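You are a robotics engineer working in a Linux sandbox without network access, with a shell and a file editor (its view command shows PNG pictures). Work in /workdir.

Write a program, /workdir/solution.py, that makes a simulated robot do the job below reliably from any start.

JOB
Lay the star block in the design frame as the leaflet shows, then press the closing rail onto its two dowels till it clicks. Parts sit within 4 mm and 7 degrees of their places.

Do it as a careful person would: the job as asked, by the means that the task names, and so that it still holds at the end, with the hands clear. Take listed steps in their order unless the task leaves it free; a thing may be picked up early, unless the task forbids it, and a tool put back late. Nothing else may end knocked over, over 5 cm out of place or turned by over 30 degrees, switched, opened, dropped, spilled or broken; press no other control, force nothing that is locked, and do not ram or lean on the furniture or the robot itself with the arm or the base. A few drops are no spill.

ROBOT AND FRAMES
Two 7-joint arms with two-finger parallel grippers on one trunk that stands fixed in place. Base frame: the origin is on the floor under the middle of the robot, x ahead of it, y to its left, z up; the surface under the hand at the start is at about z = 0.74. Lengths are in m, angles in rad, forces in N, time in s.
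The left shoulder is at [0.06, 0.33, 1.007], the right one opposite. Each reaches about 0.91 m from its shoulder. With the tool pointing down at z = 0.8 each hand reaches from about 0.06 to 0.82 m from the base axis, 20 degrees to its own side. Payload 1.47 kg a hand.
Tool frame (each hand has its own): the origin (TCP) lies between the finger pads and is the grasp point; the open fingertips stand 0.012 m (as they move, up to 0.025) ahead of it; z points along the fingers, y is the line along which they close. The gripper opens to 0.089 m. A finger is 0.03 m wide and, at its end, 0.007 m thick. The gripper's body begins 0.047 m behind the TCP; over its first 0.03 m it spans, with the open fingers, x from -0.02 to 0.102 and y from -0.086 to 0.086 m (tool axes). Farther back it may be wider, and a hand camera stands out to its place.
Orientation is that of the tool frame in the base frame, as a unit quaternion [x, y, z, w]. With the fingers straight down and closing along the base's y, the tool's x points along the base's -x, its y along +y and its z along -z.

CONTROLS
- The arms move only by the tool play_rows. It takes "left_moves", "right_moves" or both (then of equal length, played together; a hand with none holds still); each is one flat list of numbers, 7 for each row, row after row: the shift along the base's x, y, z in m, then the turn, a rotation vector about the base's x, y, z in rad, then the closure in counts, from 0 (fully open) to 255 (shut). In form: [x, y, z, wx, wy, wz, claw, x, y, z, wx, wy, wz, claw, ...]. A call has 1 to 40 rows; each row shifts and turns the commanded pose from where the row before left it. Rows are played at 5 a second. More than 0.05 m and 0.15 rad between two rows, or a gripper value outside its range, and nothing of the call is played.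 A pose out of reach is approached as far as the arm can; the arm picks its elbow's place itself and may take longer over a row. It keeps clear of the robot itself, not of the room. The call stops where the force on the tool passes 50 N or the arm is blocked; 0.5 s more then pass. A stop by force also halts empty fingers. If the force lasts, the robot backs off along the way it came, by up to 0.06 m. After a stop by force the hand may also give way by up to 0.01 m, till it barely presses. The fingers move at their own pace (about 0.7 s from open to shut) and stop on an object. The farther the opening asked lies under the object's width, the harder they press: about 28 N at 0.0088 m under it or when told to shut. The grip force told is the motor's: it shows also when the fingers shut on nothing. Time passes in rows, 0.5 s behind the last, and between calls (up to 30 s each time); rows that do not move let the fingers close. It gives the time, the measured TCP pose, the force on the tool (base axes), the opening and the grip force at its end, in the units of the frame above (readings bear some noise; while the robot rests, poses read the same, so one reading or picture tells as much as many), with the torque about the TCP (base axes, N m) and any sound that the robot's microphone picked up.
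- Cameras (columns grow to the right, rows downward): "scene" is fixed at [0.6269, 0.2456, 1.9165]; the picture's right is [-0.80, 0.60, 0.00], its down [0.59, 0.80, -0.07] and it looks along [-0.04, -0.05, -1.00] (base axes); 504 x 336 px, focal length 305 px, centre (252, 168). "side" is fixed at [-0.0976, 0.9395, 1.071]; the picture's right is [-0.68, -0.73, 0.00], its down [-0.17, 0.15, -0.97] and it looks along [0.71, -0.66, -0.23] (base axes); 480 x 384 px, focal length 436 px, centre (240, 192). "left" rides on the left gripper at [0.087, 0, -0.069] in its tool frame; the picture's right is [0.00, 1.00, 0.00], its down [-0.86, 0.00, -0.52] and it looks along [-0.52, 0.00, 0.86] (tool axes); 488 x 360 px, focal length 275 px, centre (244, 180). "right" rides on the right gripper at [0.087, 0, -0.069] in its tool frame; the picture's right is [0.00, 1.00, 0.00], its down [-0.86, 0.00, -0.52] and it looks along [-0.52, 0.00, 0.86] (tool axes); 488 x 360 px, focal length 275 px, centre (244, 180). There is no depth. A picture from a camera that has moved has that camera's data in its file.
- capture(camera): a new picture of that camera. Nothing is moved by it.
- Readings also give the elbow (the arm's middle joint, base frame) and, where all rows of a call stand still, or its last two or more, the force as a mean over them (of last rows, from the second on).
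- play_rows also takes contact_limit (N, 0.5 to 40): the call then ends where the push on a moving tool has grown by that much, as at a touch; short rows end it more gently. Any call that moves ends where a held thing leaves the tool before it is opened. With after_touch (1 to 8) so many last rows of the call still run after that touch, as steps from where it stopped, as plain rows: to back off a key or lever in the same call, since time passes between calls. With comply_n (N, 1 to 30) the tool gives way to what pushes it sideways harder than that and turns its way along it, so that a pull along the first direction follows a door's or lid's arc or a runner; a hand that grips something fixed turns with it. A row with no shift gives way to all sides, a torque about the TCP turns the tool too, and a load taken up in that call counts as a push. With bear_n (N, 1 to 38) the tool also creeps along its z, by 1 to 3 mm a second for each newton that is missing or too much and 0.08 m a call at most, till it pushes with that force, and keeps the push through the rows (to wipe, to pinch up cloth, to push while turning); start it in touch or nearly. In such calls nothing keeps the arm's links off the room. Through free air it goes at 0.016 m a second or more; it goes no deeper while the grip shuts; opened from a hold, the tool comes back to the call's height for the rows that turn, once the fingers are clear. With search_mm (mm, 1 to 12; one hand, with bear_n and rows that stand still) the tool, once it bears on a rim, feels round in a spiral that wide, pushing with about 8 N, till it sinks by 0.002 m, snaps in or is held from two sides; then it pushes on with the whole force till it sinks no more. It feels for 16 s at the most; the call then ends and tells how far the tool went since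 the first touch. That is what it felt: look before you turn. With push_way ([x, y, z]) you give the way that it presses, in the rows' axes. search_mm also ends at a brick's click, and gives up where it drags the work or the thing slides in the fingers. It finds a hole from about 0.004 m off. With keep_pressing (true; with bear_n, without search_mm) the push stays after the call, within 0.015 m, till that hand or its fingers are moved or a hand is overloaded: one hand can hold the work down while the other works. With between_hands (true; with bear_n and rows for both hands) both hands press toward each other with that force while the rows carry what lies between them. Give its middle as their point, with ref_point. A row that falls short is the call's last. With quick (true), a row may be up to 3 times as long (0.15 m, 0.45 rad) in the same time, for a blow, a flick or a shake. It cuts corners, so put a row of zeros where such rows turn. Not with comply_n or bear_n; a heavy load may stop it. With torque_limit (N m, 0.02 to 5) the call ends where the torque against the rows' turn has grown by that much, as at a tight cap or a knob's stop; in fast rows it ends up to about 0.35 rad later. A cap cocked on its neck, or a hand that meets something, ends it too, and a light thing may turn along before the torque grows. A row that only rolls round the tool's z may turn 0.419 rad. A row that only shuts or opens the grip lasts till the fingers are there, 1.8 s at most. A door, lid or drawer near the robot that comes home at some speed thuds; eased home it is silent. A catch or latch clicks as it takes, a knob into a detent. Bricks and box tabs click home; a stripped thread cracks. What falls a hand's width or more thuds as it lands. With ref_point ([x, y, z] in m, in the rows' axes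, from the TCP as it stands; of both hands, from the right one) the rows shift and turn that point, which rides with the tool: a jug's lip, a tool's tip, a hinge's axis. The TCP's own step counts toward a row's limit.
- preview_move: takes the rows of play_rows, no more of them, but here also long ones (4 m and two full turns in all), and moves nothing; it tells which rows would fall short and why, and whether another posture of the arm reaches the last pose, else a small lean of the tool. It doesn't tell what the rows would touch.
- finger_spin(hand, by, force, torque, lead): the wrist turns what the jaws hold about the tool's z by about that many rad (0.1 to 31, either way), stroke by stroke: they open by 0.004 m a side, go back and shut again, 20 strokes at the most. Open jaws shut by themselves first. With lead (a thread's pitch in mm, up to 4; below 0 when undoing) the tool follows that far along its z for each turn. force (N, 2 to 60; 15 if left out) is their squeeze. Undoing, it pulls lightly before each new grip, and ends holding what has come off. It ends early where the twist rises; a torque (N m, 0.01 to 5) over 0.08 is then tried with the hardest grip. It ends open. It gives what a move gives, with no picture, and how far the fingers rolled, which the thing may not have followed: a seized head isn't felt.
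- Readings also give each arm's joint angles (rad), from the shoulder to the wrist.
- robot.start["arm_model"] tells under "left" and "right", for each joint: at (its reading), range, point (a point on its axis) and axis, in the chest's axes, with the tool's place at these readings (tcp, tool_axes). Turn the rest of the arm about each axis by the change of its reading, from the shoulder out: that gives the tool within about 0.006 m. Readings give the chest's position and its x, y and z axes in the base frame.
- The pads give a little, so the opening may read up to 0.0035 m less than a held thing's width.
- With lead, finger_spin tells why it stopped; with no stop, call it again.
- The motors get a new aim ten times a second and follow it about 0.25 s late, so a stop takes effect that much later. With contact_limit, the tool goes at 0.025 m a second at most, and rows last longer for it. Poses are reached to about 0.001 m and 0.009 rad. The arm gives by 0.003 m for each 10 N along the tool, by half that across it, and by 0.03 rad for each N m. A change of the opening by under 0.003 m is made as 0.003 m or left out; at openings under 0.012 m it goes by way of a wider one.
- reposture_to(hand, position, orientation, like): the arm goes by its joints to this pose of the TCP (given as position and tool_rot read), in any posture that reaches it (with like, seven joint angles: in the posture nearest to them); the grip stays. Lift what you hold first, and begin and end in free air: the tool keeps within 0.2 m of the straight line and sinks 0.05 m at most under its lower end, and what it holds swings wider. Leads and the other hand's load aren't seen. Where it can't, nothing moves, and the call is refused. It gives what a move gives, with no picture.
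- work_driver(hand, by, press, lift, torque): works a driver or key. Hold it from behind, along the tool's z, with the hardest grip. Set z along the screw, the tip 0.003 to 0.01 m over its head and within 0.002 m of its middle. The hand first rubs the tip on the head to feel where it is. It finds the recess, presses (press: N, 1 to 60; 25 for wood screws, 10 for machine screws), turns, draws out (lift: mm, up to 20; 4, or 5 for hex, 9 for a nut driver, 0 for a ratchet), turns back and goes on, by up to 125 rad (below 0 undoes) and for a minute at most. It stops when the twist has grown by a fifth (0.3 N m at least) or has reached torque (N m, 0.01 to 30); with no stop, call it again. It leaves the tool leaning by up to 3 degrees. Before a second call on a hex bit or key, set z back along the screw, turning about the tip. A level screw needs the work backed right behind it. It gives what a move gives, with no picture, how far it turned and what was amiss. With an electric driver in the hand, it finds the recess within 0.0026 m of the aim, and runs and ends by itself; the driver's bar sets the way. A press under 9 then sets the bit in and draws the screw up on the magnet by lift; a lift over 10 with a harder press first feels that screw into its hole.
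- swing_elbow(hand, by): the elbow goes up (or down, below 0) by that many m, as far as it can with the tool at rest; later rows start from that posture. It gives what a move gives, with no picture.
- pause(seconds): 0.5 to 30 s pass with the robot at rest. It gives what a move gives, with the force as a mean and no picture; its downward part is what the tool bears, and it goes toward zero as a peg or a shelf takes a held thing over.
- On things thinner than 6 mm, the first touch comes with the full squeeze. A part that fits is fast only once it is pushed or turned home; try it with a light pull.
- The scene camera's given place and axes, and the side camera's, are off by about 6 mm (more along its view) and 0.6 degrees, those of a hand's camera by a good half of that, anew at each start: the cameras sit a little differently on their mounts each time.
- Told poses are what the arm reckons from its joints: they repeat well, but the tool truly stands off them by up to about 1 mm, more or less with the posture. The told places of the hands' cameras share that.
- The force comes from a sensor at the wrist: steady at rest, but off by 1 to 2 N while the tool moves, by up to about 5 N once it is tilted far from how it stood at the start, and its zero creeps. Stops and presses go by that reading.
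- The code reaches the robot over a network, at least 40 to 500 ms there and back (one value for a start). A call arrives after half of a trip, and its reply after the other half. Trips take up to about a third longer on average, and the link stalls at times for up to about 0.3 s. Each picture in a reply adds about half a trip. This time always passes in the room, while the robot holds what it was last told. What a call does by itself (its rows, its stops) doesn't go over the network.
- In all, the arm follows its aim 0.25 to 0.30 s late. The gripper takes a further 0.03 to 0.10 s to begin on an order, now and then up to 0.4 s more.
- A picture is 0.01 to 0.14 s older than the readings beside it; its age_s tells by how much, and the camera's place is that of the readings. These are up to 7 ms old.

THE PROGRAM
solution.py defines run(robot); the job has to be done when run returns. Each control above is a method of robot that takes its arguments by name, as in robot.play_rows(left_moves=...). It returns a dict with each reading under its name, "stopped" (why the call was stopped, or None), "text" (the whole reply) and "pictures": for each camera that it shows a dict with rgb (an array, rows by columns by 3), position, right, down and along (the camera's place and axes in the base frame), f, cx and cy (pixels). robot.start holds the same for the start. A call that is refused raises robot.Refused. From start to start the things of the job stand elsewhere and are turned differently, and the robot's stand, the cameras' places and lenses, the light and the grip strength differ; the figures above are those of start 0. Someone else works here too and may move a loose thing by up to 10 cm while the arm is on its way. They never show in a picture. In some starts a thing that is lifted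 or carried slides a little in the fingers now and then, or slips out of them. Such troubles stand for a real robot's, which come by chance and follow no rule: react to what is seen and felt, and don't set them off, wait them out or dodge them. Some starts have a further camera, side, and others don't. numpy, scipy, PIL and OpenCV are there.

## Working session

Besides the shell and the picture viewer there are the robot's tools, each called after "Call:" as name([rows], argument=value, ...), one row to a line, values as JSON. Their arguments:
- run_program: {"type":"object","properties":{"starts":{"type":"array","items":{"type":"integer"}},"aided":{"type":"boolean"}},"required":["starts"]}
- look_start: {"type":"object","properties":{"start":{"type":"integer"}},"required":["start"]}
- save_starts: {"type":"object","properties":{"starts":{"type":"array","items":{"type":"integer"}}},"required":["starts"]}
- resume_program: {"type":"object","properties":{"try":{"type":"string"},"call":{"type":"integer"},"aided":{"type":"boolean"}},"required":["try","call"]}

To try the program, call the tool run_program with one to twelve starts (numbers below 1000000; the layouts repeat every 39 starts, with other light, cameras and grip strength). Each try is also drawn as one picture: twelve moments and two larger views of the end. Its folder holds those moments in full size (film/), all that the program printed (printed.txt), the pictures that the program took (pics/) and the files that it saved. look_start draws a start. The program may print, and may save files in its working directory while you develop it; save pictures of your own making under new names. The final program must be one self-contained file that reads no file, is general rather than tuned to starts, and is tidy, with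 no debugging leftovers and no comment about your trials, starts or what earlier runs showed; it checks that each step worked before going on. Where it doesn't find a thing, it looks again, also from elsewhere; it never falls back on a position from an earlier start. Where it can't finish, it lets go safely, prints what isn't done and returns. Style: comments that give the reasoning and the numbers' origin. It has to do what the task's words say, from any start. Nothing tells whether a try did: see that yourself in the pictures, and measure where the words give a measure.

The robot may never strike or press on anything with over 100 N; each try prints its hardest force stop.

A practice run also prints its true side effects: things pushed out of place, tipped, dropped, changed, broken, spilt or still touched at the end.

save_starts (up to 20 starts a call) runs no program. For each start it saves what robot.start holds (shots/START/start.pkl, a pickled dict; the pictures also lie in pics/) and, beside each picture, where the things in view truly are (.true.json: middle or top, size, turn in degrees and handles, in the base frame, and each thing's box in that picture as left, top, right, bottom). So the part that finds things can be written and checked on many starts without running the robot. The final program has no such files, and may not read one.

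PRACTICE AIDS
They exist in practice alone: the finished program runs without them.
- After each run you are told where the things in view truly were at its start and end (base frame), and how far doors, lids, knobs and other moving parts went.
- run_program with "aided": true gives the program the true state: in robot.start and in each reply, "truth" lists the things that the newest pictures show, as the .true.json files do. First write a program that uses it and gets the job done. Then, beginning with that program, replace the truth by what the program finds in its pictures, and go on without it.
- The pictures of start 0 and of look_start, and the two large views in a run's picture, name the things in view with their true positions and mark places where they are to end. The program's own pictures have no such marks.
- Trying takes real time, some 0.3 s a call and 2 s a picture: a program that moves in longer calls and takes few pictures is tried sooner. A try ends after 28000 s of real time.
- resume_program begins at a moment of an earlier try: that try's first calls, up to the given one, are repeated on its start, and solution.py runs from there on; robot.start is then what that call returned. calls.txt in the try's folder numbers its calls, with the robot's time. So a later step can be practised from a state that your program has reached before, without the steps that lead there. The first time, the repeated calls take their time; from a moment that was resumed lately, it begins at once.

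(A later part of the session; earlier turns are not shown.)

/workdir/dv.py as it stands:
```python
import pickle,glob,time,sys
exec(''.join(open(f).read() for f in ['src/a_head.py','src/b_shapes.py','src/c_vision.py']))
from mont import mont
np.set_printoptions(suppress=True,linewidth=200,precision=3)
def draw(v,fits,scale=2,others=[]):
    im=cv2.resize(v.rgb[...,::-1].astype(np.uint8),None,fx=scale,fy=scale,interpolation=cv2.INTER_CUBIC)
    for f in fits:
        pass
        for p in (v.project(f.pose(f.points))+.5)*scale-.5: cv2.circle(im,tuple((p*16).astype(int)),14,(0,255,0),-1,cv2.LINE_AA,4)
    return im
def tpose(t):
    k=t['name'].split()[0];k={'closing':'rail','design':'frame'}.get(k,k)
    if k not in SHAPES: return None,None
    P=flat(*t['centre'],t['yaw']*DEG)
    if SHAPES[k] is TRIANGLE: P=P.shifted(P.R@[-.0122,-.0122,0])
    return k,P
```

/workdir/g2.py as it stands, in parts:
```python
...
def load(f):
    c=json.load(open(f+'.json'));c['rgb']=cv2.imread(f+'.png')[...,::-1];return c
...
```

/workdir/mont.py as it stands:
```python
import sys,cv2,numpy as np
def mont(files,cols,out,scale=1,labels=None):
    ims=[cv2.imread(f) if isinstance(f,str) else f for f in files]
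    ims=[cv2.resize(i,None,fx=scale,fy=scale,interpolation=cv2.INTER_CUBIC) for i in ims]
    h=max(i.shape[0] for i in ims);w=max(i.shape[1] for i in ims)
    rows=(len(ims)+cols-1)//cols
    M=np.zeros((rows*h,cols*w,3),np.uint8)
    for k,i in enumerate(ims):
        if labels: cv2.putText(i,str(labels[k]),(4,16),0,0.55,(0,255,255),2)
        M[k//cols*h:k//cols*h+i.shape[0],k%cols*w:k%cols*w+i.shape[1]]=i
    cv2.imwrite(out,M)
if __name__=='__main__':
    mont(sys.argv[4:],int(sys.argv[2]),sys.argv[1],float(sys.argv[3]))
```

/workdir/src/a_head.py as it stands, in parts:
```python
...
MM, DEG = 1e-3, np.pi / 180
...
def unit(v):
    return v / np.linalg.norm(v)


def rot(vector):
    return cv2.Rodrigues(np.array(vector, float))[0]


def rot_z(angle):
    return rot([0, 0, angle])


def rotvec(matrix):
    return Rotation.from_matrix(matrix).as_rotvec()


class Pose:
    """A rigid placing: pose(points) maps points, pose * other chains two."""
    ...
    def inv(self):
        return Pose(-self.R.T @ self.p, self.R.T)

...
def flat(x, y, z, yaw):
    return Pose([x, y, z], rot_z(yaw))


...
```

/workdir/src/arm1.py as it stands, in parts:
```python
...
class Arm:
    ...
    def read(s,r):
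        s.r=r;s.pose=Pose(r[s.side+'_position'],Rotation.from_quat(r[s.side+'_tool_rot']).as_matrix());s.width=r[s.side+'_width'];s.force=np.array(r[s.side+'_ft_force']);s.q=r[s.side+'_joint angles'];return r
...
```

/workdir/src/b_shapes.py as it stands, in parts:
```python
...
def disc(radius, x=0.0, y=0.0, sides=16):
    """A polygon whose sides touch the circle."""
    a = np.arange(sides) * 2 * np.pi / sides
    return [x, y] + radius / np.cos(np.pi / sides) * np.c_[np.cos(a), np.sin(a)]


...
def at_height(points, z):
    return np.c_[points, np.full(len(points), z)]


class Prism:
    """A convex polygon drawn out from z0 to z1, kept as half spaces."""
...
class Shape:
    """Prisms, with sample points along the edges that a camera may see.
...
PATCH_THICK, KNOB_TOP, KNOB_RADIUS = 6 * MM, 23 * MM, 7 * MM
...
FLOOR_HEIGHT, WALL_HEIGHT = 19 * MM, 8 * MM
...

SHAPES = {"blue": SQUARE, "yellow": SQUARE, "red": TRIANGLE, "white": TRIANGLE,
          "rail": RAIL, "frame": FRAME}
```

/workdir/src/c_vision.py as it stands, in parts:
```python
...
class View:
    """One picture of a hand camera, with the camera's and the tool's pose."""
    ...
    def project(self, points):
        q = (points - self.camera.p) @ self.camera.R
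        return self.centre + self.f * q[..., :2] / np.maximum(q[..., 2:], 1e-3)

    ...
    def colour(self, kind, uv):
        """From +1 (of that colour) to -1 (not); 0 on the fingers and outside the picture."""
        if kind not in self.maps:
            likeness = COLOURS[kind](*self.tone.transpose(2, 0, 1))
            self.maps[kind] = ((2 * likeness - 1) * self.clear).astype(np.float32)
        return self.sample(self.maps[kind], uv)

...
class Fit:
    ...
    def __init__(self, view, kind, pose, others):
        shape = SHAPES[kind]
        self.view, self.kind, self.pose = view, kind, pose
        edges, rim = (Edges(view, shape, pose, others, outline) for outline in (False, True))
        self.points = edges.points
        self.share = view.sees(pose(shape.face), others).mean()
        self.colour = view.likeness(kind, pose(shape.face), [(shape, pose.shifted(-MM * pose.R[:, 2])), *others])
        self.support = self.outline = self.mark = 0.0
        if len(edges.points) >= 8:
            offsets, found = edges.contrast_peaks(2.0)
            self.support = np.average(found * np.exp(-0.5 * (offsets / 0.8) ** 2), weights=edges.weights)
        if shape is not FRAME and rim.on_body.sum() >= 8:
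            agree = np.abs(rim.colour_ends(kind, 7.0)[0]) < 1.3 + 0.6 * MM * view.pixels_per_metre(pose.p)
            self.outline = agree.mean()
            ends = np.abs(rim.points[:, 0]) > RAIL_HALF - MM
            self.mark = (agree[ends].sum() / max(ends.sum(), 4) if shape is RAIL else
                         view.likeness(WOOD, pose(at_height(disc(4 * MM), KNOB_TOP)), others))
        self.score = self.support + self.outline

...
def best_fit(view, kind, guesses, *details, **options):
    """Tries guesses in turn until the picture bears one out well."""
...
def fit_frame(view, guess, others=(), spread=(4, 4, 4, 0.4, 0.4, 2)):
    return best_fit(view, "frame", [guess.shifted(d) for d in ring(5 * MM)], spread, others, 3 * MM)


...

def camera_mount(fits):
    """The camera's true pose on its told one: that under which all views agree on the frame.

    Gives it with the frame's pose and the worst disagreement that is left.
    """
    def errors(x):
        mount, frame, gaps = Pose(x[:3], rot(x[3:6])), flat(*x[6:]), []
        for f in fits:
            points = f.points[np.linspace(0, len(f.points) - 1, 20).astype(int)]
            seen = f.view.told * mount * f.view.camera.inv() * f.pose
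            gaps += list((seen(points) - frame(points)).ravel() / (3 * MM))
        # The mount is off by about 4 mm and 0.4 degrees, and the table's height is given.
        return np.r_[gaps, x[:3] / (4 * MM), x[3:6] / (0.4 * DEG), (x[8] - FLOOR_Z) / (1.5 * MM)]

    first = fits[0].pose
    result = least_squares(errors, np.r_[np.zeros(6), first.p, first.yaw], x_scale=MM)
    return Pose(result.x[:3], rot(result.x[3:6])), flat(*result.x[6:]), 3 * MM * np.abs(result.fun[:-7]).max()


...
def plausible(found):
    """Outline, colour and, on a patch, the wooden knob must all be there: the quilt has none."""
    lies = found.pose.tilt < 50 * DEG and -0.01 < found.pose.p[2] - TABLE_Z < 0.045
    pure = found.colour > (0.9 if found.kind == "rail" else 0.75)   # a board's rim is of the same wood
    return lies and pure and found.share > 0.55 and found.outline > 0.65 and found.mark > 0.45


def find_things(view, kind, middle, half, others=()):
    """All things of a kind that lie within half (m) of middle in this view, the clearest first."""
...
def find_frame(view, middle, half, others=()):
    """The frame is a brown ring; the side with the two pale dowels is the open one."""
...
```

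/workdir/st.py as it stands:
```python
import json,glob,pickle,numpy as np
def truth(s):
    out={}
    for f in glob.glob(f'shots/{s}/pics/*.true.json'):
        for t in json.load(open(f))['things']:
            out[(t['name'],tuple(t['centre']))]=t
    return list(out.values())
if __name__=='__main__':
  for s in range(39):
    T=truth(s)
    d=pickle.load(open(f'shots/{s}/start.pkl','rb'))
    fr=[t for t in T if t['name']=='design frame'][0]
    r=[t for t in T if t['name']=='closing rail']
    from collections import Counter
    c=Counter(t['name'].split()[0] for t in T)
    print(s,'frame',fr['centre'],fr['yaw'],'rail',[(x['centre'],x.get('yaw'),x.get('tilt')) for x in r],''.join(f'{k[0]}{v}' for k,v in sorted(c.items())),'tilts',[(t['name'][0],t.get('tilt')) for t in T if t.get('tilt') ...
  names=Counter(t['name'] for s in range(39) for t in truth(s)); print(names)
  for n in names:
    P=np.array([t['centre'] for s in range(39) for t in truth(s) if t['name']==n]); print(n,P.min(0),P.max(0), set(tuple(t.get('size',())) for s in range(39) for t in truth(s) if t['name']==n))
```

```bash
cd /workdir && cat > t7.py <<'EOF'
exec(open('dv.py').read())
M=pickle.load(open('mounts.pkl','rb'));rows=pickle.load(open('rows.pkl','rb'))
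sel=[(14,9,'red')]+[(r[0],r[1],r[3]) for r in rows if r[4] and (abs(r[6])>5 or r[8]<.62 or (r[10]<.45 and r[11]>.9))]
ims=[];lab=[]
def plausible(f): return f.colour>.5
for s,i,k in dict.fromkeys(sel):
    S,T=pickle.load(open(f'runs/007_start{s}/shots.pkl','rb'));c=S[i];v=View(c,Pose(*M[s,c['side']]),c['width'])
    for f in find_things(v,k,v.camera.p,.42):
        if (f.outline<.63 or f.mark<.45) and min(np.linalg.norm(tpose(t)[1].p-f.pose.p) for t in T if tpose(t)[0]==k)<.03:
            print(s,i,f);im=draw(v,[f],4);u=(v.project(f.pose.p)*4).astype(int).clip(150,[1800,1290]);ims.append(im[u[1]-150:u[1]+150,u[0]-150:u[0]+150].copy());lab.append(f'{s} {i}')
mont(ims,6,'v/a.png',1,lab)
EOF
python t7.py
```

```text
14 9 red [ 621.2 -238.6  743.5] yaw 1.0 tilt 3.8 sup 0.93 out 0.48 col 0.99 mark 0.93 share 1.00 n 85
3 0 blue [699.1 457.6 742.2] yaw 12.3 tilt 0.2 sup 0.91 out 0.77 col 0.97 mark 0.44 share 1.00 n 97
3 1 blue [800.9 410.4 742.8] yaw 32.7 tilt 7.8 sup 0.92 out 0.80 col 0.98 mark 0.45 share 1.00 n 98
3 13 red [ 626.4 -228.2  743. ] yaw 2.0 tilt 5.9 sup 0.90 out 0.56 col 0.99 mark 0.91 share 1.00 n 84
3 14 red [ 621.1 -229.8  745.2] yaw 3.3 tilt 5.6 sup 0.95 out 0.61 col 0.98 mark 0.96 share 1.00 n 74
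8 0 rail [726.8 434.7 744.1] yaw 92.4 tilt 13.4 sup 0.95 out 0.65 col 1.00 mark 0.00 share 0.72 n 73
8 7 blue [588.1 310.8 748.4] yaw 71.7 tilt 0.5 sup 0.90 out 0.64 col 0.98 mark 0.43 share 0.92 n 98
14 2 blue [471.1 357.3 740.7] yaw -3.3 tilt 0.6 sup 0.92 out 0.78 col 0.99 mark 0.40 share 1.00 n 85
14 8 yellow [641.6 368.2 745.7] yaw 93.3 tilt 4.7 sup 0.74 out 0.60 col 0.96 mark 1.00 share 0.72 n 65
17 2 blue [593.3 597.8 748.4] yaw 35.4 tilt 0.6 sup 0.92 out 0.75 col 0.98 mark 0.43 share 1.00 n 97
17 11 red [ 547.7 -191.7  746.4] yaw -95.1 tilt 3.9 sup 0.96 out 0.62 col 1.00 mark 0.94 share 1.00 n 81
18 0 red [618.1 -88.3 744. ] yaw 151.1 tilt 18.9 sup 0.87 out 0.80 col 1.00 mark 0.00 share 0.60 n 44
18 17 red [ 509.3 -218.2  746.7] yaw 154.4 tilt 5.1 sup 0.83 out 0.80 col 0.98 mark 0.43 share 1.00 n 81
23 2 rail [769.5 358.4 743.9] yaw 116.7 tilt 9.4 sup 0.96 out 0.60 col 1.00 mark 0.70 share 1.00 n 70
23 18 red [ 562.  -293.1  745.9] yaw 1.9 tilt 1.1 sup 0.84 out 0.55 col 1.00 mark 0.00 share 0.57 n 40
29 1 blue [444.5 363.1 744.3] yaw 65.5 tilt 9.1 sup 0.84 out 0.68 col 0.98 mark 0.43 share 0.97 n 80
```

View /workdir/v/a.png

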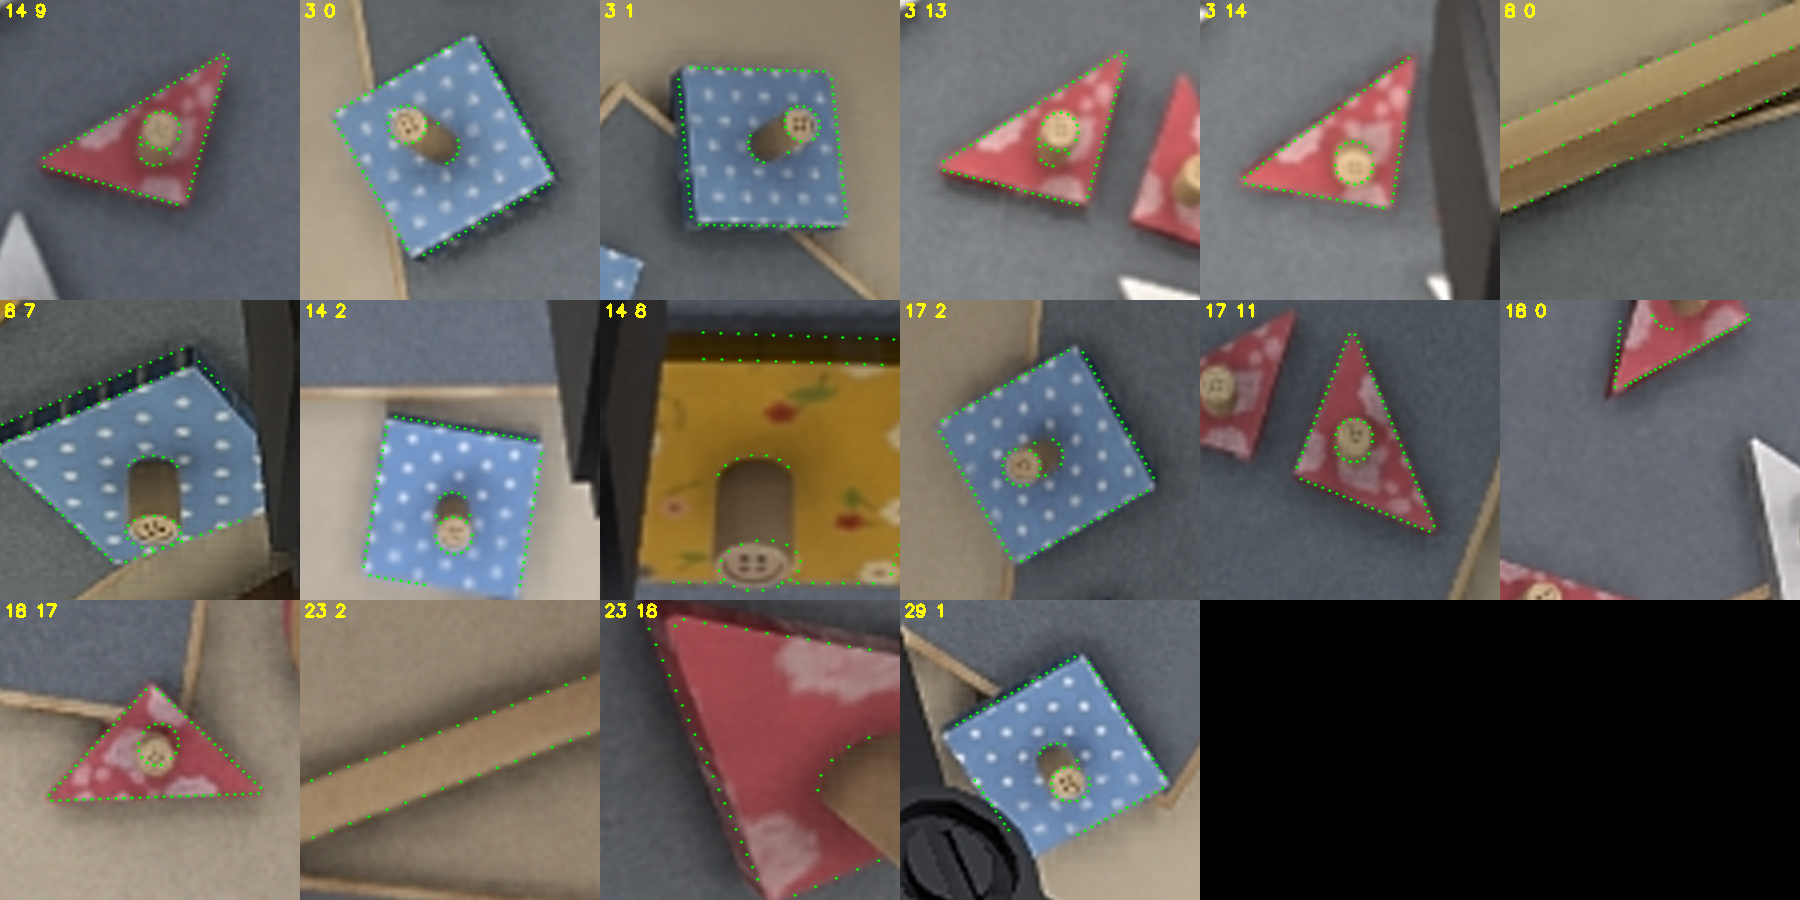

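```bash
cd /workdir && python - <<'EOF'
c=open('src/c_vision.py').read()
c=c.replace("< 1.3 + 0.6 * MM","< 1.8 + 0.6 * MM").replace("disc(4 * MM), KNOB_TOP","disc(3 * MM), KNOB_TOP")
c=c.replace("found.outline > 0.65 and found.mark > 0.45","found.score > 1.4 and found.mark > 0.35")
c=c.replace('''def camera_mount(''','''def fit_held(view, kind, guess):
    """The flat pads fix a held thing across them, but it may slide and turn between them."""
    across, upright = view.tool.R[:, 1], guess.R[:, 2]
    axes = np.c_[unit(np.cross(across, upright)), across, upright]
    pivot = SHAPES[kind].pivot
    turns = [rot(axes @ turn * 18 * DEG) @ guess.R for turn in ([0, 0, 0], [0, 0, 1], [0, 0, -1], [0, 1, 0], [0, -1, 0])]
    guesses = [Pose(guess(pivot) - R @ pivot, R) for R in turns]
    spread = (5, 0.5, 1.5, 0.5, 3, 0.5) if kind == "rail" else (3, 0.5, 2, 1, 6, 8)
    return best_fit(view, kind, guesses[:1] if kind == "rail" else guesses, spread, reach=6 * MM, axes=axes)


def camera_mount(''')
c+='''

def find_leaflet(views, frame):
    """The pose at which white paper lies just inside the leaflet's lower border and none outside."""
    def border(inset):
        foot = [(inset, y) for y in np.linspace(-0.19, 0.19, 20)]
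        sides = [(up, s * (LEAFLET_HALF - inset)) for up in np.linspace(0.02, 0.14, 10) for s in (1, -1)]
        return np.array([[up * np.cos(LEAFLET_SLOPE), y, max(up, 0) * np.sin(LEAFLET_SLOPE)] for up, y in foot + sides])

    shifts = at_height(np.mgrid[0.08:0.36:0.007, -0.15:0.15:0.007].reshape(2, -1).T, -FLOOR_HEIGHT)
    places, best = frame(shifts), []
    for yaw in frame.yaw + np.arange(-24, 25, 3) * DEG:
        score = sum(sign * view.colour("white", view.project(places[:, None] + border(sign * 6 * MM) @ rot_z(yaw).T)).sum(1)
                    for view in views for sign in (1, -1))
        best.append((score.max(), flat(*places[score.argmax()], yaw)))
    return max(best, key=lambda pair: pair[0])[1]
'''
open('src/c_vision.py','w').write(c)
b=open('src/b_shapes.py').read()
b=b.replace('SHAPES = {','''# The leaflet leans back on a wedge. Its origin is the middle of its foot, with x into it;
# the wedge is a prism along y, so LEAFLET_AXES stands it on the table.
LEAFLET_HALF, LEAFLET_DEPTH, LEAFLET_HEIGHT = 0.21, 0.193, 0.265
LEAFLET_SLOPE = np.arctan2(LEAFLET_HEIGHT, LEAFLET_DEPTH)
LEAFLET = Shape([Prism(np.array([[0, 0], [LEAFLET_DEPTH, 0], [LEAFLET_DEPTH, LEAFLET_HEIGHT]]),
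                       -LEAFLET_HALF, LEAFLET_HALF)], spacing=0.05)
LEAFLET_AXES = Pose(R=rot([np.pi / 2, 0, 0]))

SHAPES = {''')
open('src/b_shapes.py','w').write(b)
EOF
cat > t8.py <<'EOF'
exec(open('dv.py').read())
M=pickle.load(open('mounts.pkl','rb'))
for s in (3,14,17,18,23,29):
    S,T=pickle.load(open(f'runs/007_start{s}/shots.pkl','rb'));t0=time.time()
    V=[View(c,Pose(),c['width']) for c in S if c['tag']=='survey']
    fs=[f for f in (find_frame(v,v.camera.p,.45) for v in V) if f];f=max(fs,key=lambda f:f.support*f.share);t1=time.time()
    t=[t for t in T if 'frame' in t['name']][0];print(s,t['centre'],t['yaw']+90,[('%.0f'%(x.pose.yaw/DEG),'%.2f %.2f'%(x.support,x.share)) for x in fs],f.pose.p)
    L=find_leaflet(V,f.pose);t=[t for t in T if 'leaflet' in t['name']][0];P=flat(*t['centre'],(t['yaw']+90)*DEG)*flat(-.0965,0,0,0)
    print('   leaflet',(P.inv()(L.p)*1e3)[:2].round(),round((L.yaw-P.yaw)/DEG),t1-t0,time.time()-t1)
S=pickle.load(open('runs/008_start14/shots.pkl','rb'));ims=[];lab=[];F=flat(.644,.0655,.759,-1.67*DEG);n=0
for c in S:
    if c['side']!='left': continue
    v=View(c,Pose(*M[14,'left']),c['width']);tag=c['tag']
    if tag=='grip':
        pitch=(0,40*DEG)[n];n+=1;Rg=rot_z(0)@np.diag([1.,-1,-1])@rot([0,pitch,0]);corner=np.array([-.015*min(1,pitch/.7)*.8,0,.025]);low=.015*np.sin(pitch)+.025*np.cos(pitch);G=Pose([-(Rg@corner)[0],0,.006+.0035+low],Rg);k='blue'
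    if tag=='rlift': G=Pose([0,0,.028],np.diag([1.,-1,-1]));k='rail'
    if tag in('grip','lift','over','over2','placed','rlift','rover','rover2'):
        f=fit_held(v,k,v.tool*G.inv());D=G*v.tool.inv()*f.pose;fits=[f];txt=''
        if 'over' in tag or tag=='placed':
            g=fit_frame(v,F,[(SHAPES[k],f.pose)],(1.5,1.5,1,.2,.2,.4));fits.append(g);txt=f'frame {(g.pose.p-F.p)*1e3} {rotvec(g.pose.R@F.R.T)/DEG} sup {g.support:.2f} n {len(g.points)} rel {g.pose.inv()(f.pose.p)*1e3}'
        print('%-7s'%tag,D.p*1e3,rotvec(D.R)/DEG,'sup %.2f out %.2f'%(f.support,f.outline),txt);ims.append(draw(v,fits,1));lab.append(tag)
mont(ims,4,'v/a.png',1,lab)
EOF
python t8.py
```

```text
3 [0.642, 0.069, 0.755] -2.0 [('-2', '0.92 0.52'), ('-2', '0.83 0.77'), ('-1', '0.77 0.37'), ('-2', '0.83 1.00')] [0.642 0.066 0.754]
   leaflet [ 1. 14.] -2 5.224365234375 0.5307157039642334
14 [0.645, 0.065, 0.755] -1.0 [('-2', '0.91 0.57'), ('-2', '0.77 0.72'), ('-1', '0.73 0.35'), ('-1', '0.80 1.00')] [0.644 0.07  0.755]
   leaflet [-3.  1.] -2 5.667662143707275 0.6020984649658203
17 [0.576, 0.17, 0.755] 0.0 [('0', '0.95 0.99'), ('0', '0.70 0.28'), ('-90', '0.83 0.67'), ('0', '0.76 0.47')] [0.578 0.173 0.76 ]
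   leaflet [5. 8.] -1 5.279223442077637 0.5370612144470215
18 [0.603, 0.206, 0.755] 2.0 [('2', '0.94 0.98'), ('2', '0.73 0.35'), ('2', '0.89 0.64'), ('2', '0.69 0.24')] [0.599 0.207 0.757]
   leaflet [-3.  1.] -1 5.148065567016602 0.5255722999572754
23 [0.605, 0.018, 0.755] -8.0 [('-8', '0.92 0.64'), ('-8', '0.75 0.46'), ('-8', '0.82 0.64'), ('-8', '0.93 0.97')] [0.607 0.018 0.757]
   leaflet [3. 2.] 1 4.51917290687561 0.5558021068572998
29 [0.589, 0.116, 0.755] 0.0 [('0', '0.93 0.93'), ('0', '0.81 0.84'), ('1', '0.82 0.55'), ('1', '0.82 0.77')] [0.588 0.122 0.76 ]
   leaflet [-2. 21.] 0 4.597951650619507 0.5128462314605713
grip    [ 0.6   -0.093  0.06 ] [-0.026 -0.179  0.483] sup 0.86 out 0.80 
lift    [ 0.393 -0.09  -0.111] [0.006 0.082 0.507] sup 0.87 out 0.80 
over    [ 0.757 -0.014  0.169] [-0.004 -0.305  0.288] sup 0.86 out 0.77 frame [-0.242  0.024 -0.099] [-0.084 -0.025  0.087] sup 0.86 n 255 rel [64.898 64.808 31.875]
over2   [ 0.766 -0.018  0.224] [ 0.031 -0.391  0.476] sup 0.88 out 0.77 frame [-0.304  0.271 -0.205] [-0.011  0.024  0.057] sup 0.83 n 190 rel [64.594 64.818 11.833]
placed  [ 0.663 -0.056  0.214] [-0.046 -1.455 -1.043] sup 0.88 out 0.79 frame [-0.176  0.299 -0.174] [-0.015 -0.006  0.056] sup 0.81 n 176 rel [64.467 64.051  7.377]
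grip    [ 0.272 -0.051  0.265] [-0.151  1.179 -0.149] sup 0.98 out 0.96 
lift    [ 0.416  0.012 -0.061] [-0.029  0.924  0.231] sup 0.94 out 0.96 
over    [-0.288  0.001  0.703] [-0.327  0.918  4.261] sup 0.91 out 0.60 frame [-0.116  0.292 -0.16 ] [0.236 0.014 0.06 ] sup 0.88 n 185 rel [-0.404 63.657 32.013]
over2   [-0.256  0.034  0.771] [-0.296  1.046  4.025] sup 0.94 out 0.56 frame [ 0.107  0.015 -0.154] [ 0.122 -0.01   0.015] sup 0.85 n 167 rel [-0.856 64.336 12.1  ]
placed  [1.386 0.315 1.148] [ 0.415 -5.834  7.547] sup 0.86 out 0.55 frame [ 0.005  0.207 -0.325] [ 0.114 -0.026  0.04 ] sup 0.87 n 168 rel [ 1.795 64.512  9.26 ]
rlift   [0.038 0.055 0.209] [-0.003 -0.081 -0.255] sup 0.92 out 0.89 
rover   [-0.053  0.012 -0.223] [-0.001  0.272 -0.211] sup 0.98 out 1.00 frame [ 0.186 -0.153 -0.181] [-0.01   0.004 -0.011] sup 0.92 n 144 rel [-107.094   -1.405   49.119]
rover2  [ 0.01  -0.031  0.315] [ 0.002 -0.132 -0.203] sup 0.98 out 0.93 frame [-0.143 -0.326 -0.142] [-0.052  0.026 -0.057] sup 0.92 n 98 rel [-106.64    -1.364   15.194]
```

View /workdir/v/a.png

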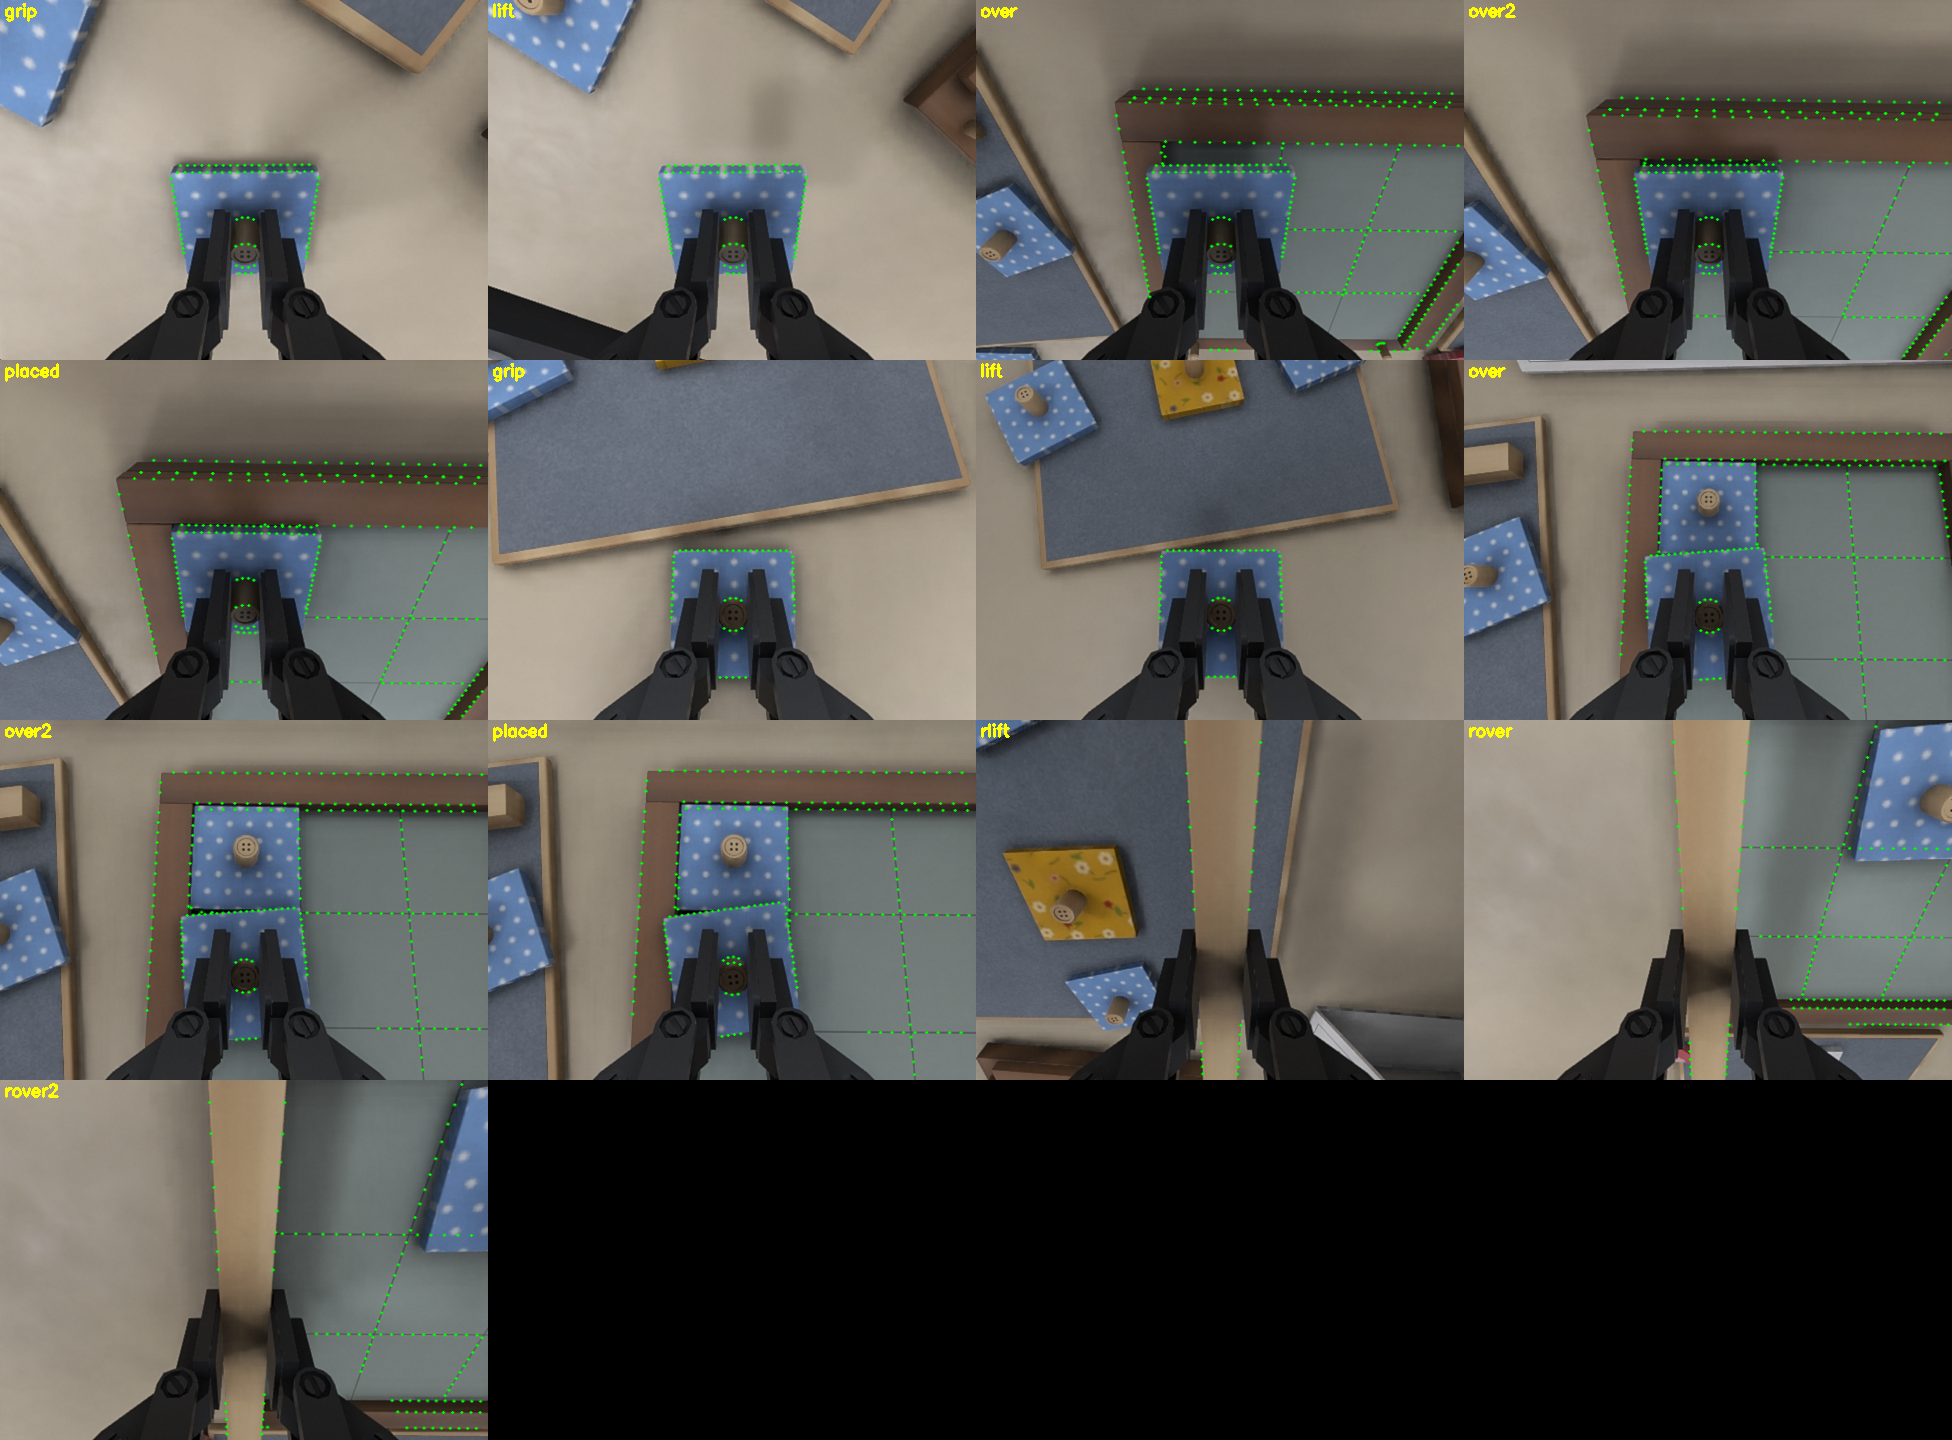

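```bash
cd /workdir && python - <<'EOF'
c=open('src/c_vision.py').read()
c=c[:c.index("def find_leaflet")]+'''def find_leaflet(views, frame):
    """The leaflet's footprint behind the frame: white paper rises from its foot, and
    at its sides some view shows bare table just outside it, but none just inside."""
    def foot(inset):
        return at_height(np.c_[np.full(20, inset), np.linspace(-0.19, 0.19, 20)], 0)

    def sides(inset):
        return np.array([[x, s * (LEAFLET_HALF - inset), 0] for x in np.linspace(0.01, 0.12, 12) for s in (1, -1)])

    def shown(kind, points):
        return np.array([view.colour(kind, view.project(places[:, None] + points)) for view in views])

    step = 7 * MM
    places, best = frame(at_height(np.mgrid[0.08:0.36:step, -0.15:0.15:step].reshape(2, -1).T, -FLOOR_HEIGHT)), []
    for yaw in frame.yaw + np.arange(-24, 25, 3) * DEG:
        turn = rot_z(yaw).T
        score = sum(sign * (shown("white", foot(sign * step) @ turn).sum((0, 2))
                            - shown("table", sides(sign * step) @ turn).max(0).sum(1)) for sign in (1, -1))
        best.append((score.max(), flat(*places[score.argmax()], yaw)))
    return max(best, key=lambda pair: pair[0])[1]
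'''
open('src/c_vision.py','w').write(c)
EOF
sed -i '/^S=pickle.load(open(.runs\/008/,$d' t8.py; python t8.py | grep leaflet
python - <<'EOF'
import pickle,numpy as np
from st import truth
d=pickle.load(open('/workdir/shots/0/start.pkl','rb'));print(d['arm_model']['left']['range'],d['arm_model']['right']['range'],d['arm_model']['left']['point'][0])
for s in range(39):
    T=truth(s);q=[t for t in T if 'quilt' in t['name']];f=[t for t in T if 'frame' in t['name']][0]
    if q:
        C=np.array(q[0]['corners']);tri=np.array([t['centre'] for t in T if 'triangle patch' in t['name']])
        print(s,'quilt x %.2f..%.2f y %.2f..%.2f top %.3f'%(C[:,0].min(),C[:,0].max(),C[:,1].min(),C[:,1].max(),q[0]['top_z']),'tri min y %.2f'%tri[:,1].min(),end=' | ' if s%2==0 else '\n')
EOF
```

```text
   leaflet [ 1. 14.] -2 5.029172658920288 0.5795433521270752
   leaflet [-3.  1.] 1 5.64911961555481 0.594069242477417
   leaflet [-3.  1.] -1 5.10089111328125 0.5833401679992676
   leaflet [-3.  8.] -1 5.040401458740234 0.5805516242980957
   leaflet [3. 2.] -2 4.47733211517334 0.5538663864135742
   leaflet [-3.  0.] 0 4.5428690910339355 0.5538649559020996
[[-3.05433, 3.05433], [-2.02458, 2.05949], [-3.05433, 3.05433], [-0.05236, 3.15905], [-3.05433, 3.05433], [-1.65806, 3.10669], [-3.05433, 3.05433]] [[-3.05433, 3.05433], [-2.02458, 2.05949], [-3.05433, 3.05433], [-0.05236, 3.15905], [-3.05433, 3.05433], [-1.65806, 3.10669], [-3.05433, 3.05433]] [0.06, 0.33, 0.0]
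2 quilt x 0.52..0.73 y -0.65..-0.45 top 0.810 tri min y -0.42 | 7 quilt x 0.52..0.73 y -0.65..-0.45 top 0.810 tri min y -0.42
8 quilt x 0.52..0.73 y -0.55..-0.35 top 0.810 tri min y -0.36 | 9 quilt x 0.52..0.73 y -0.65..-0.45 top 0.810 tri min y -0.38
12 quilt x 0.57..0.78 y -0.60..-0.40 top 0.810 tri min y -0.35 | 15 quilt x 0.52..0.73 y -0.50..-0.30 top 0.810 tri min y -0.22
23 quilt x 0.52..0.73 y -0.65..-0.45 top 0.810 tri min y -0.41
27 quilt x 0.52..0.73 y -0.45..-0.25 top 0.810 tri min y -0.24
```

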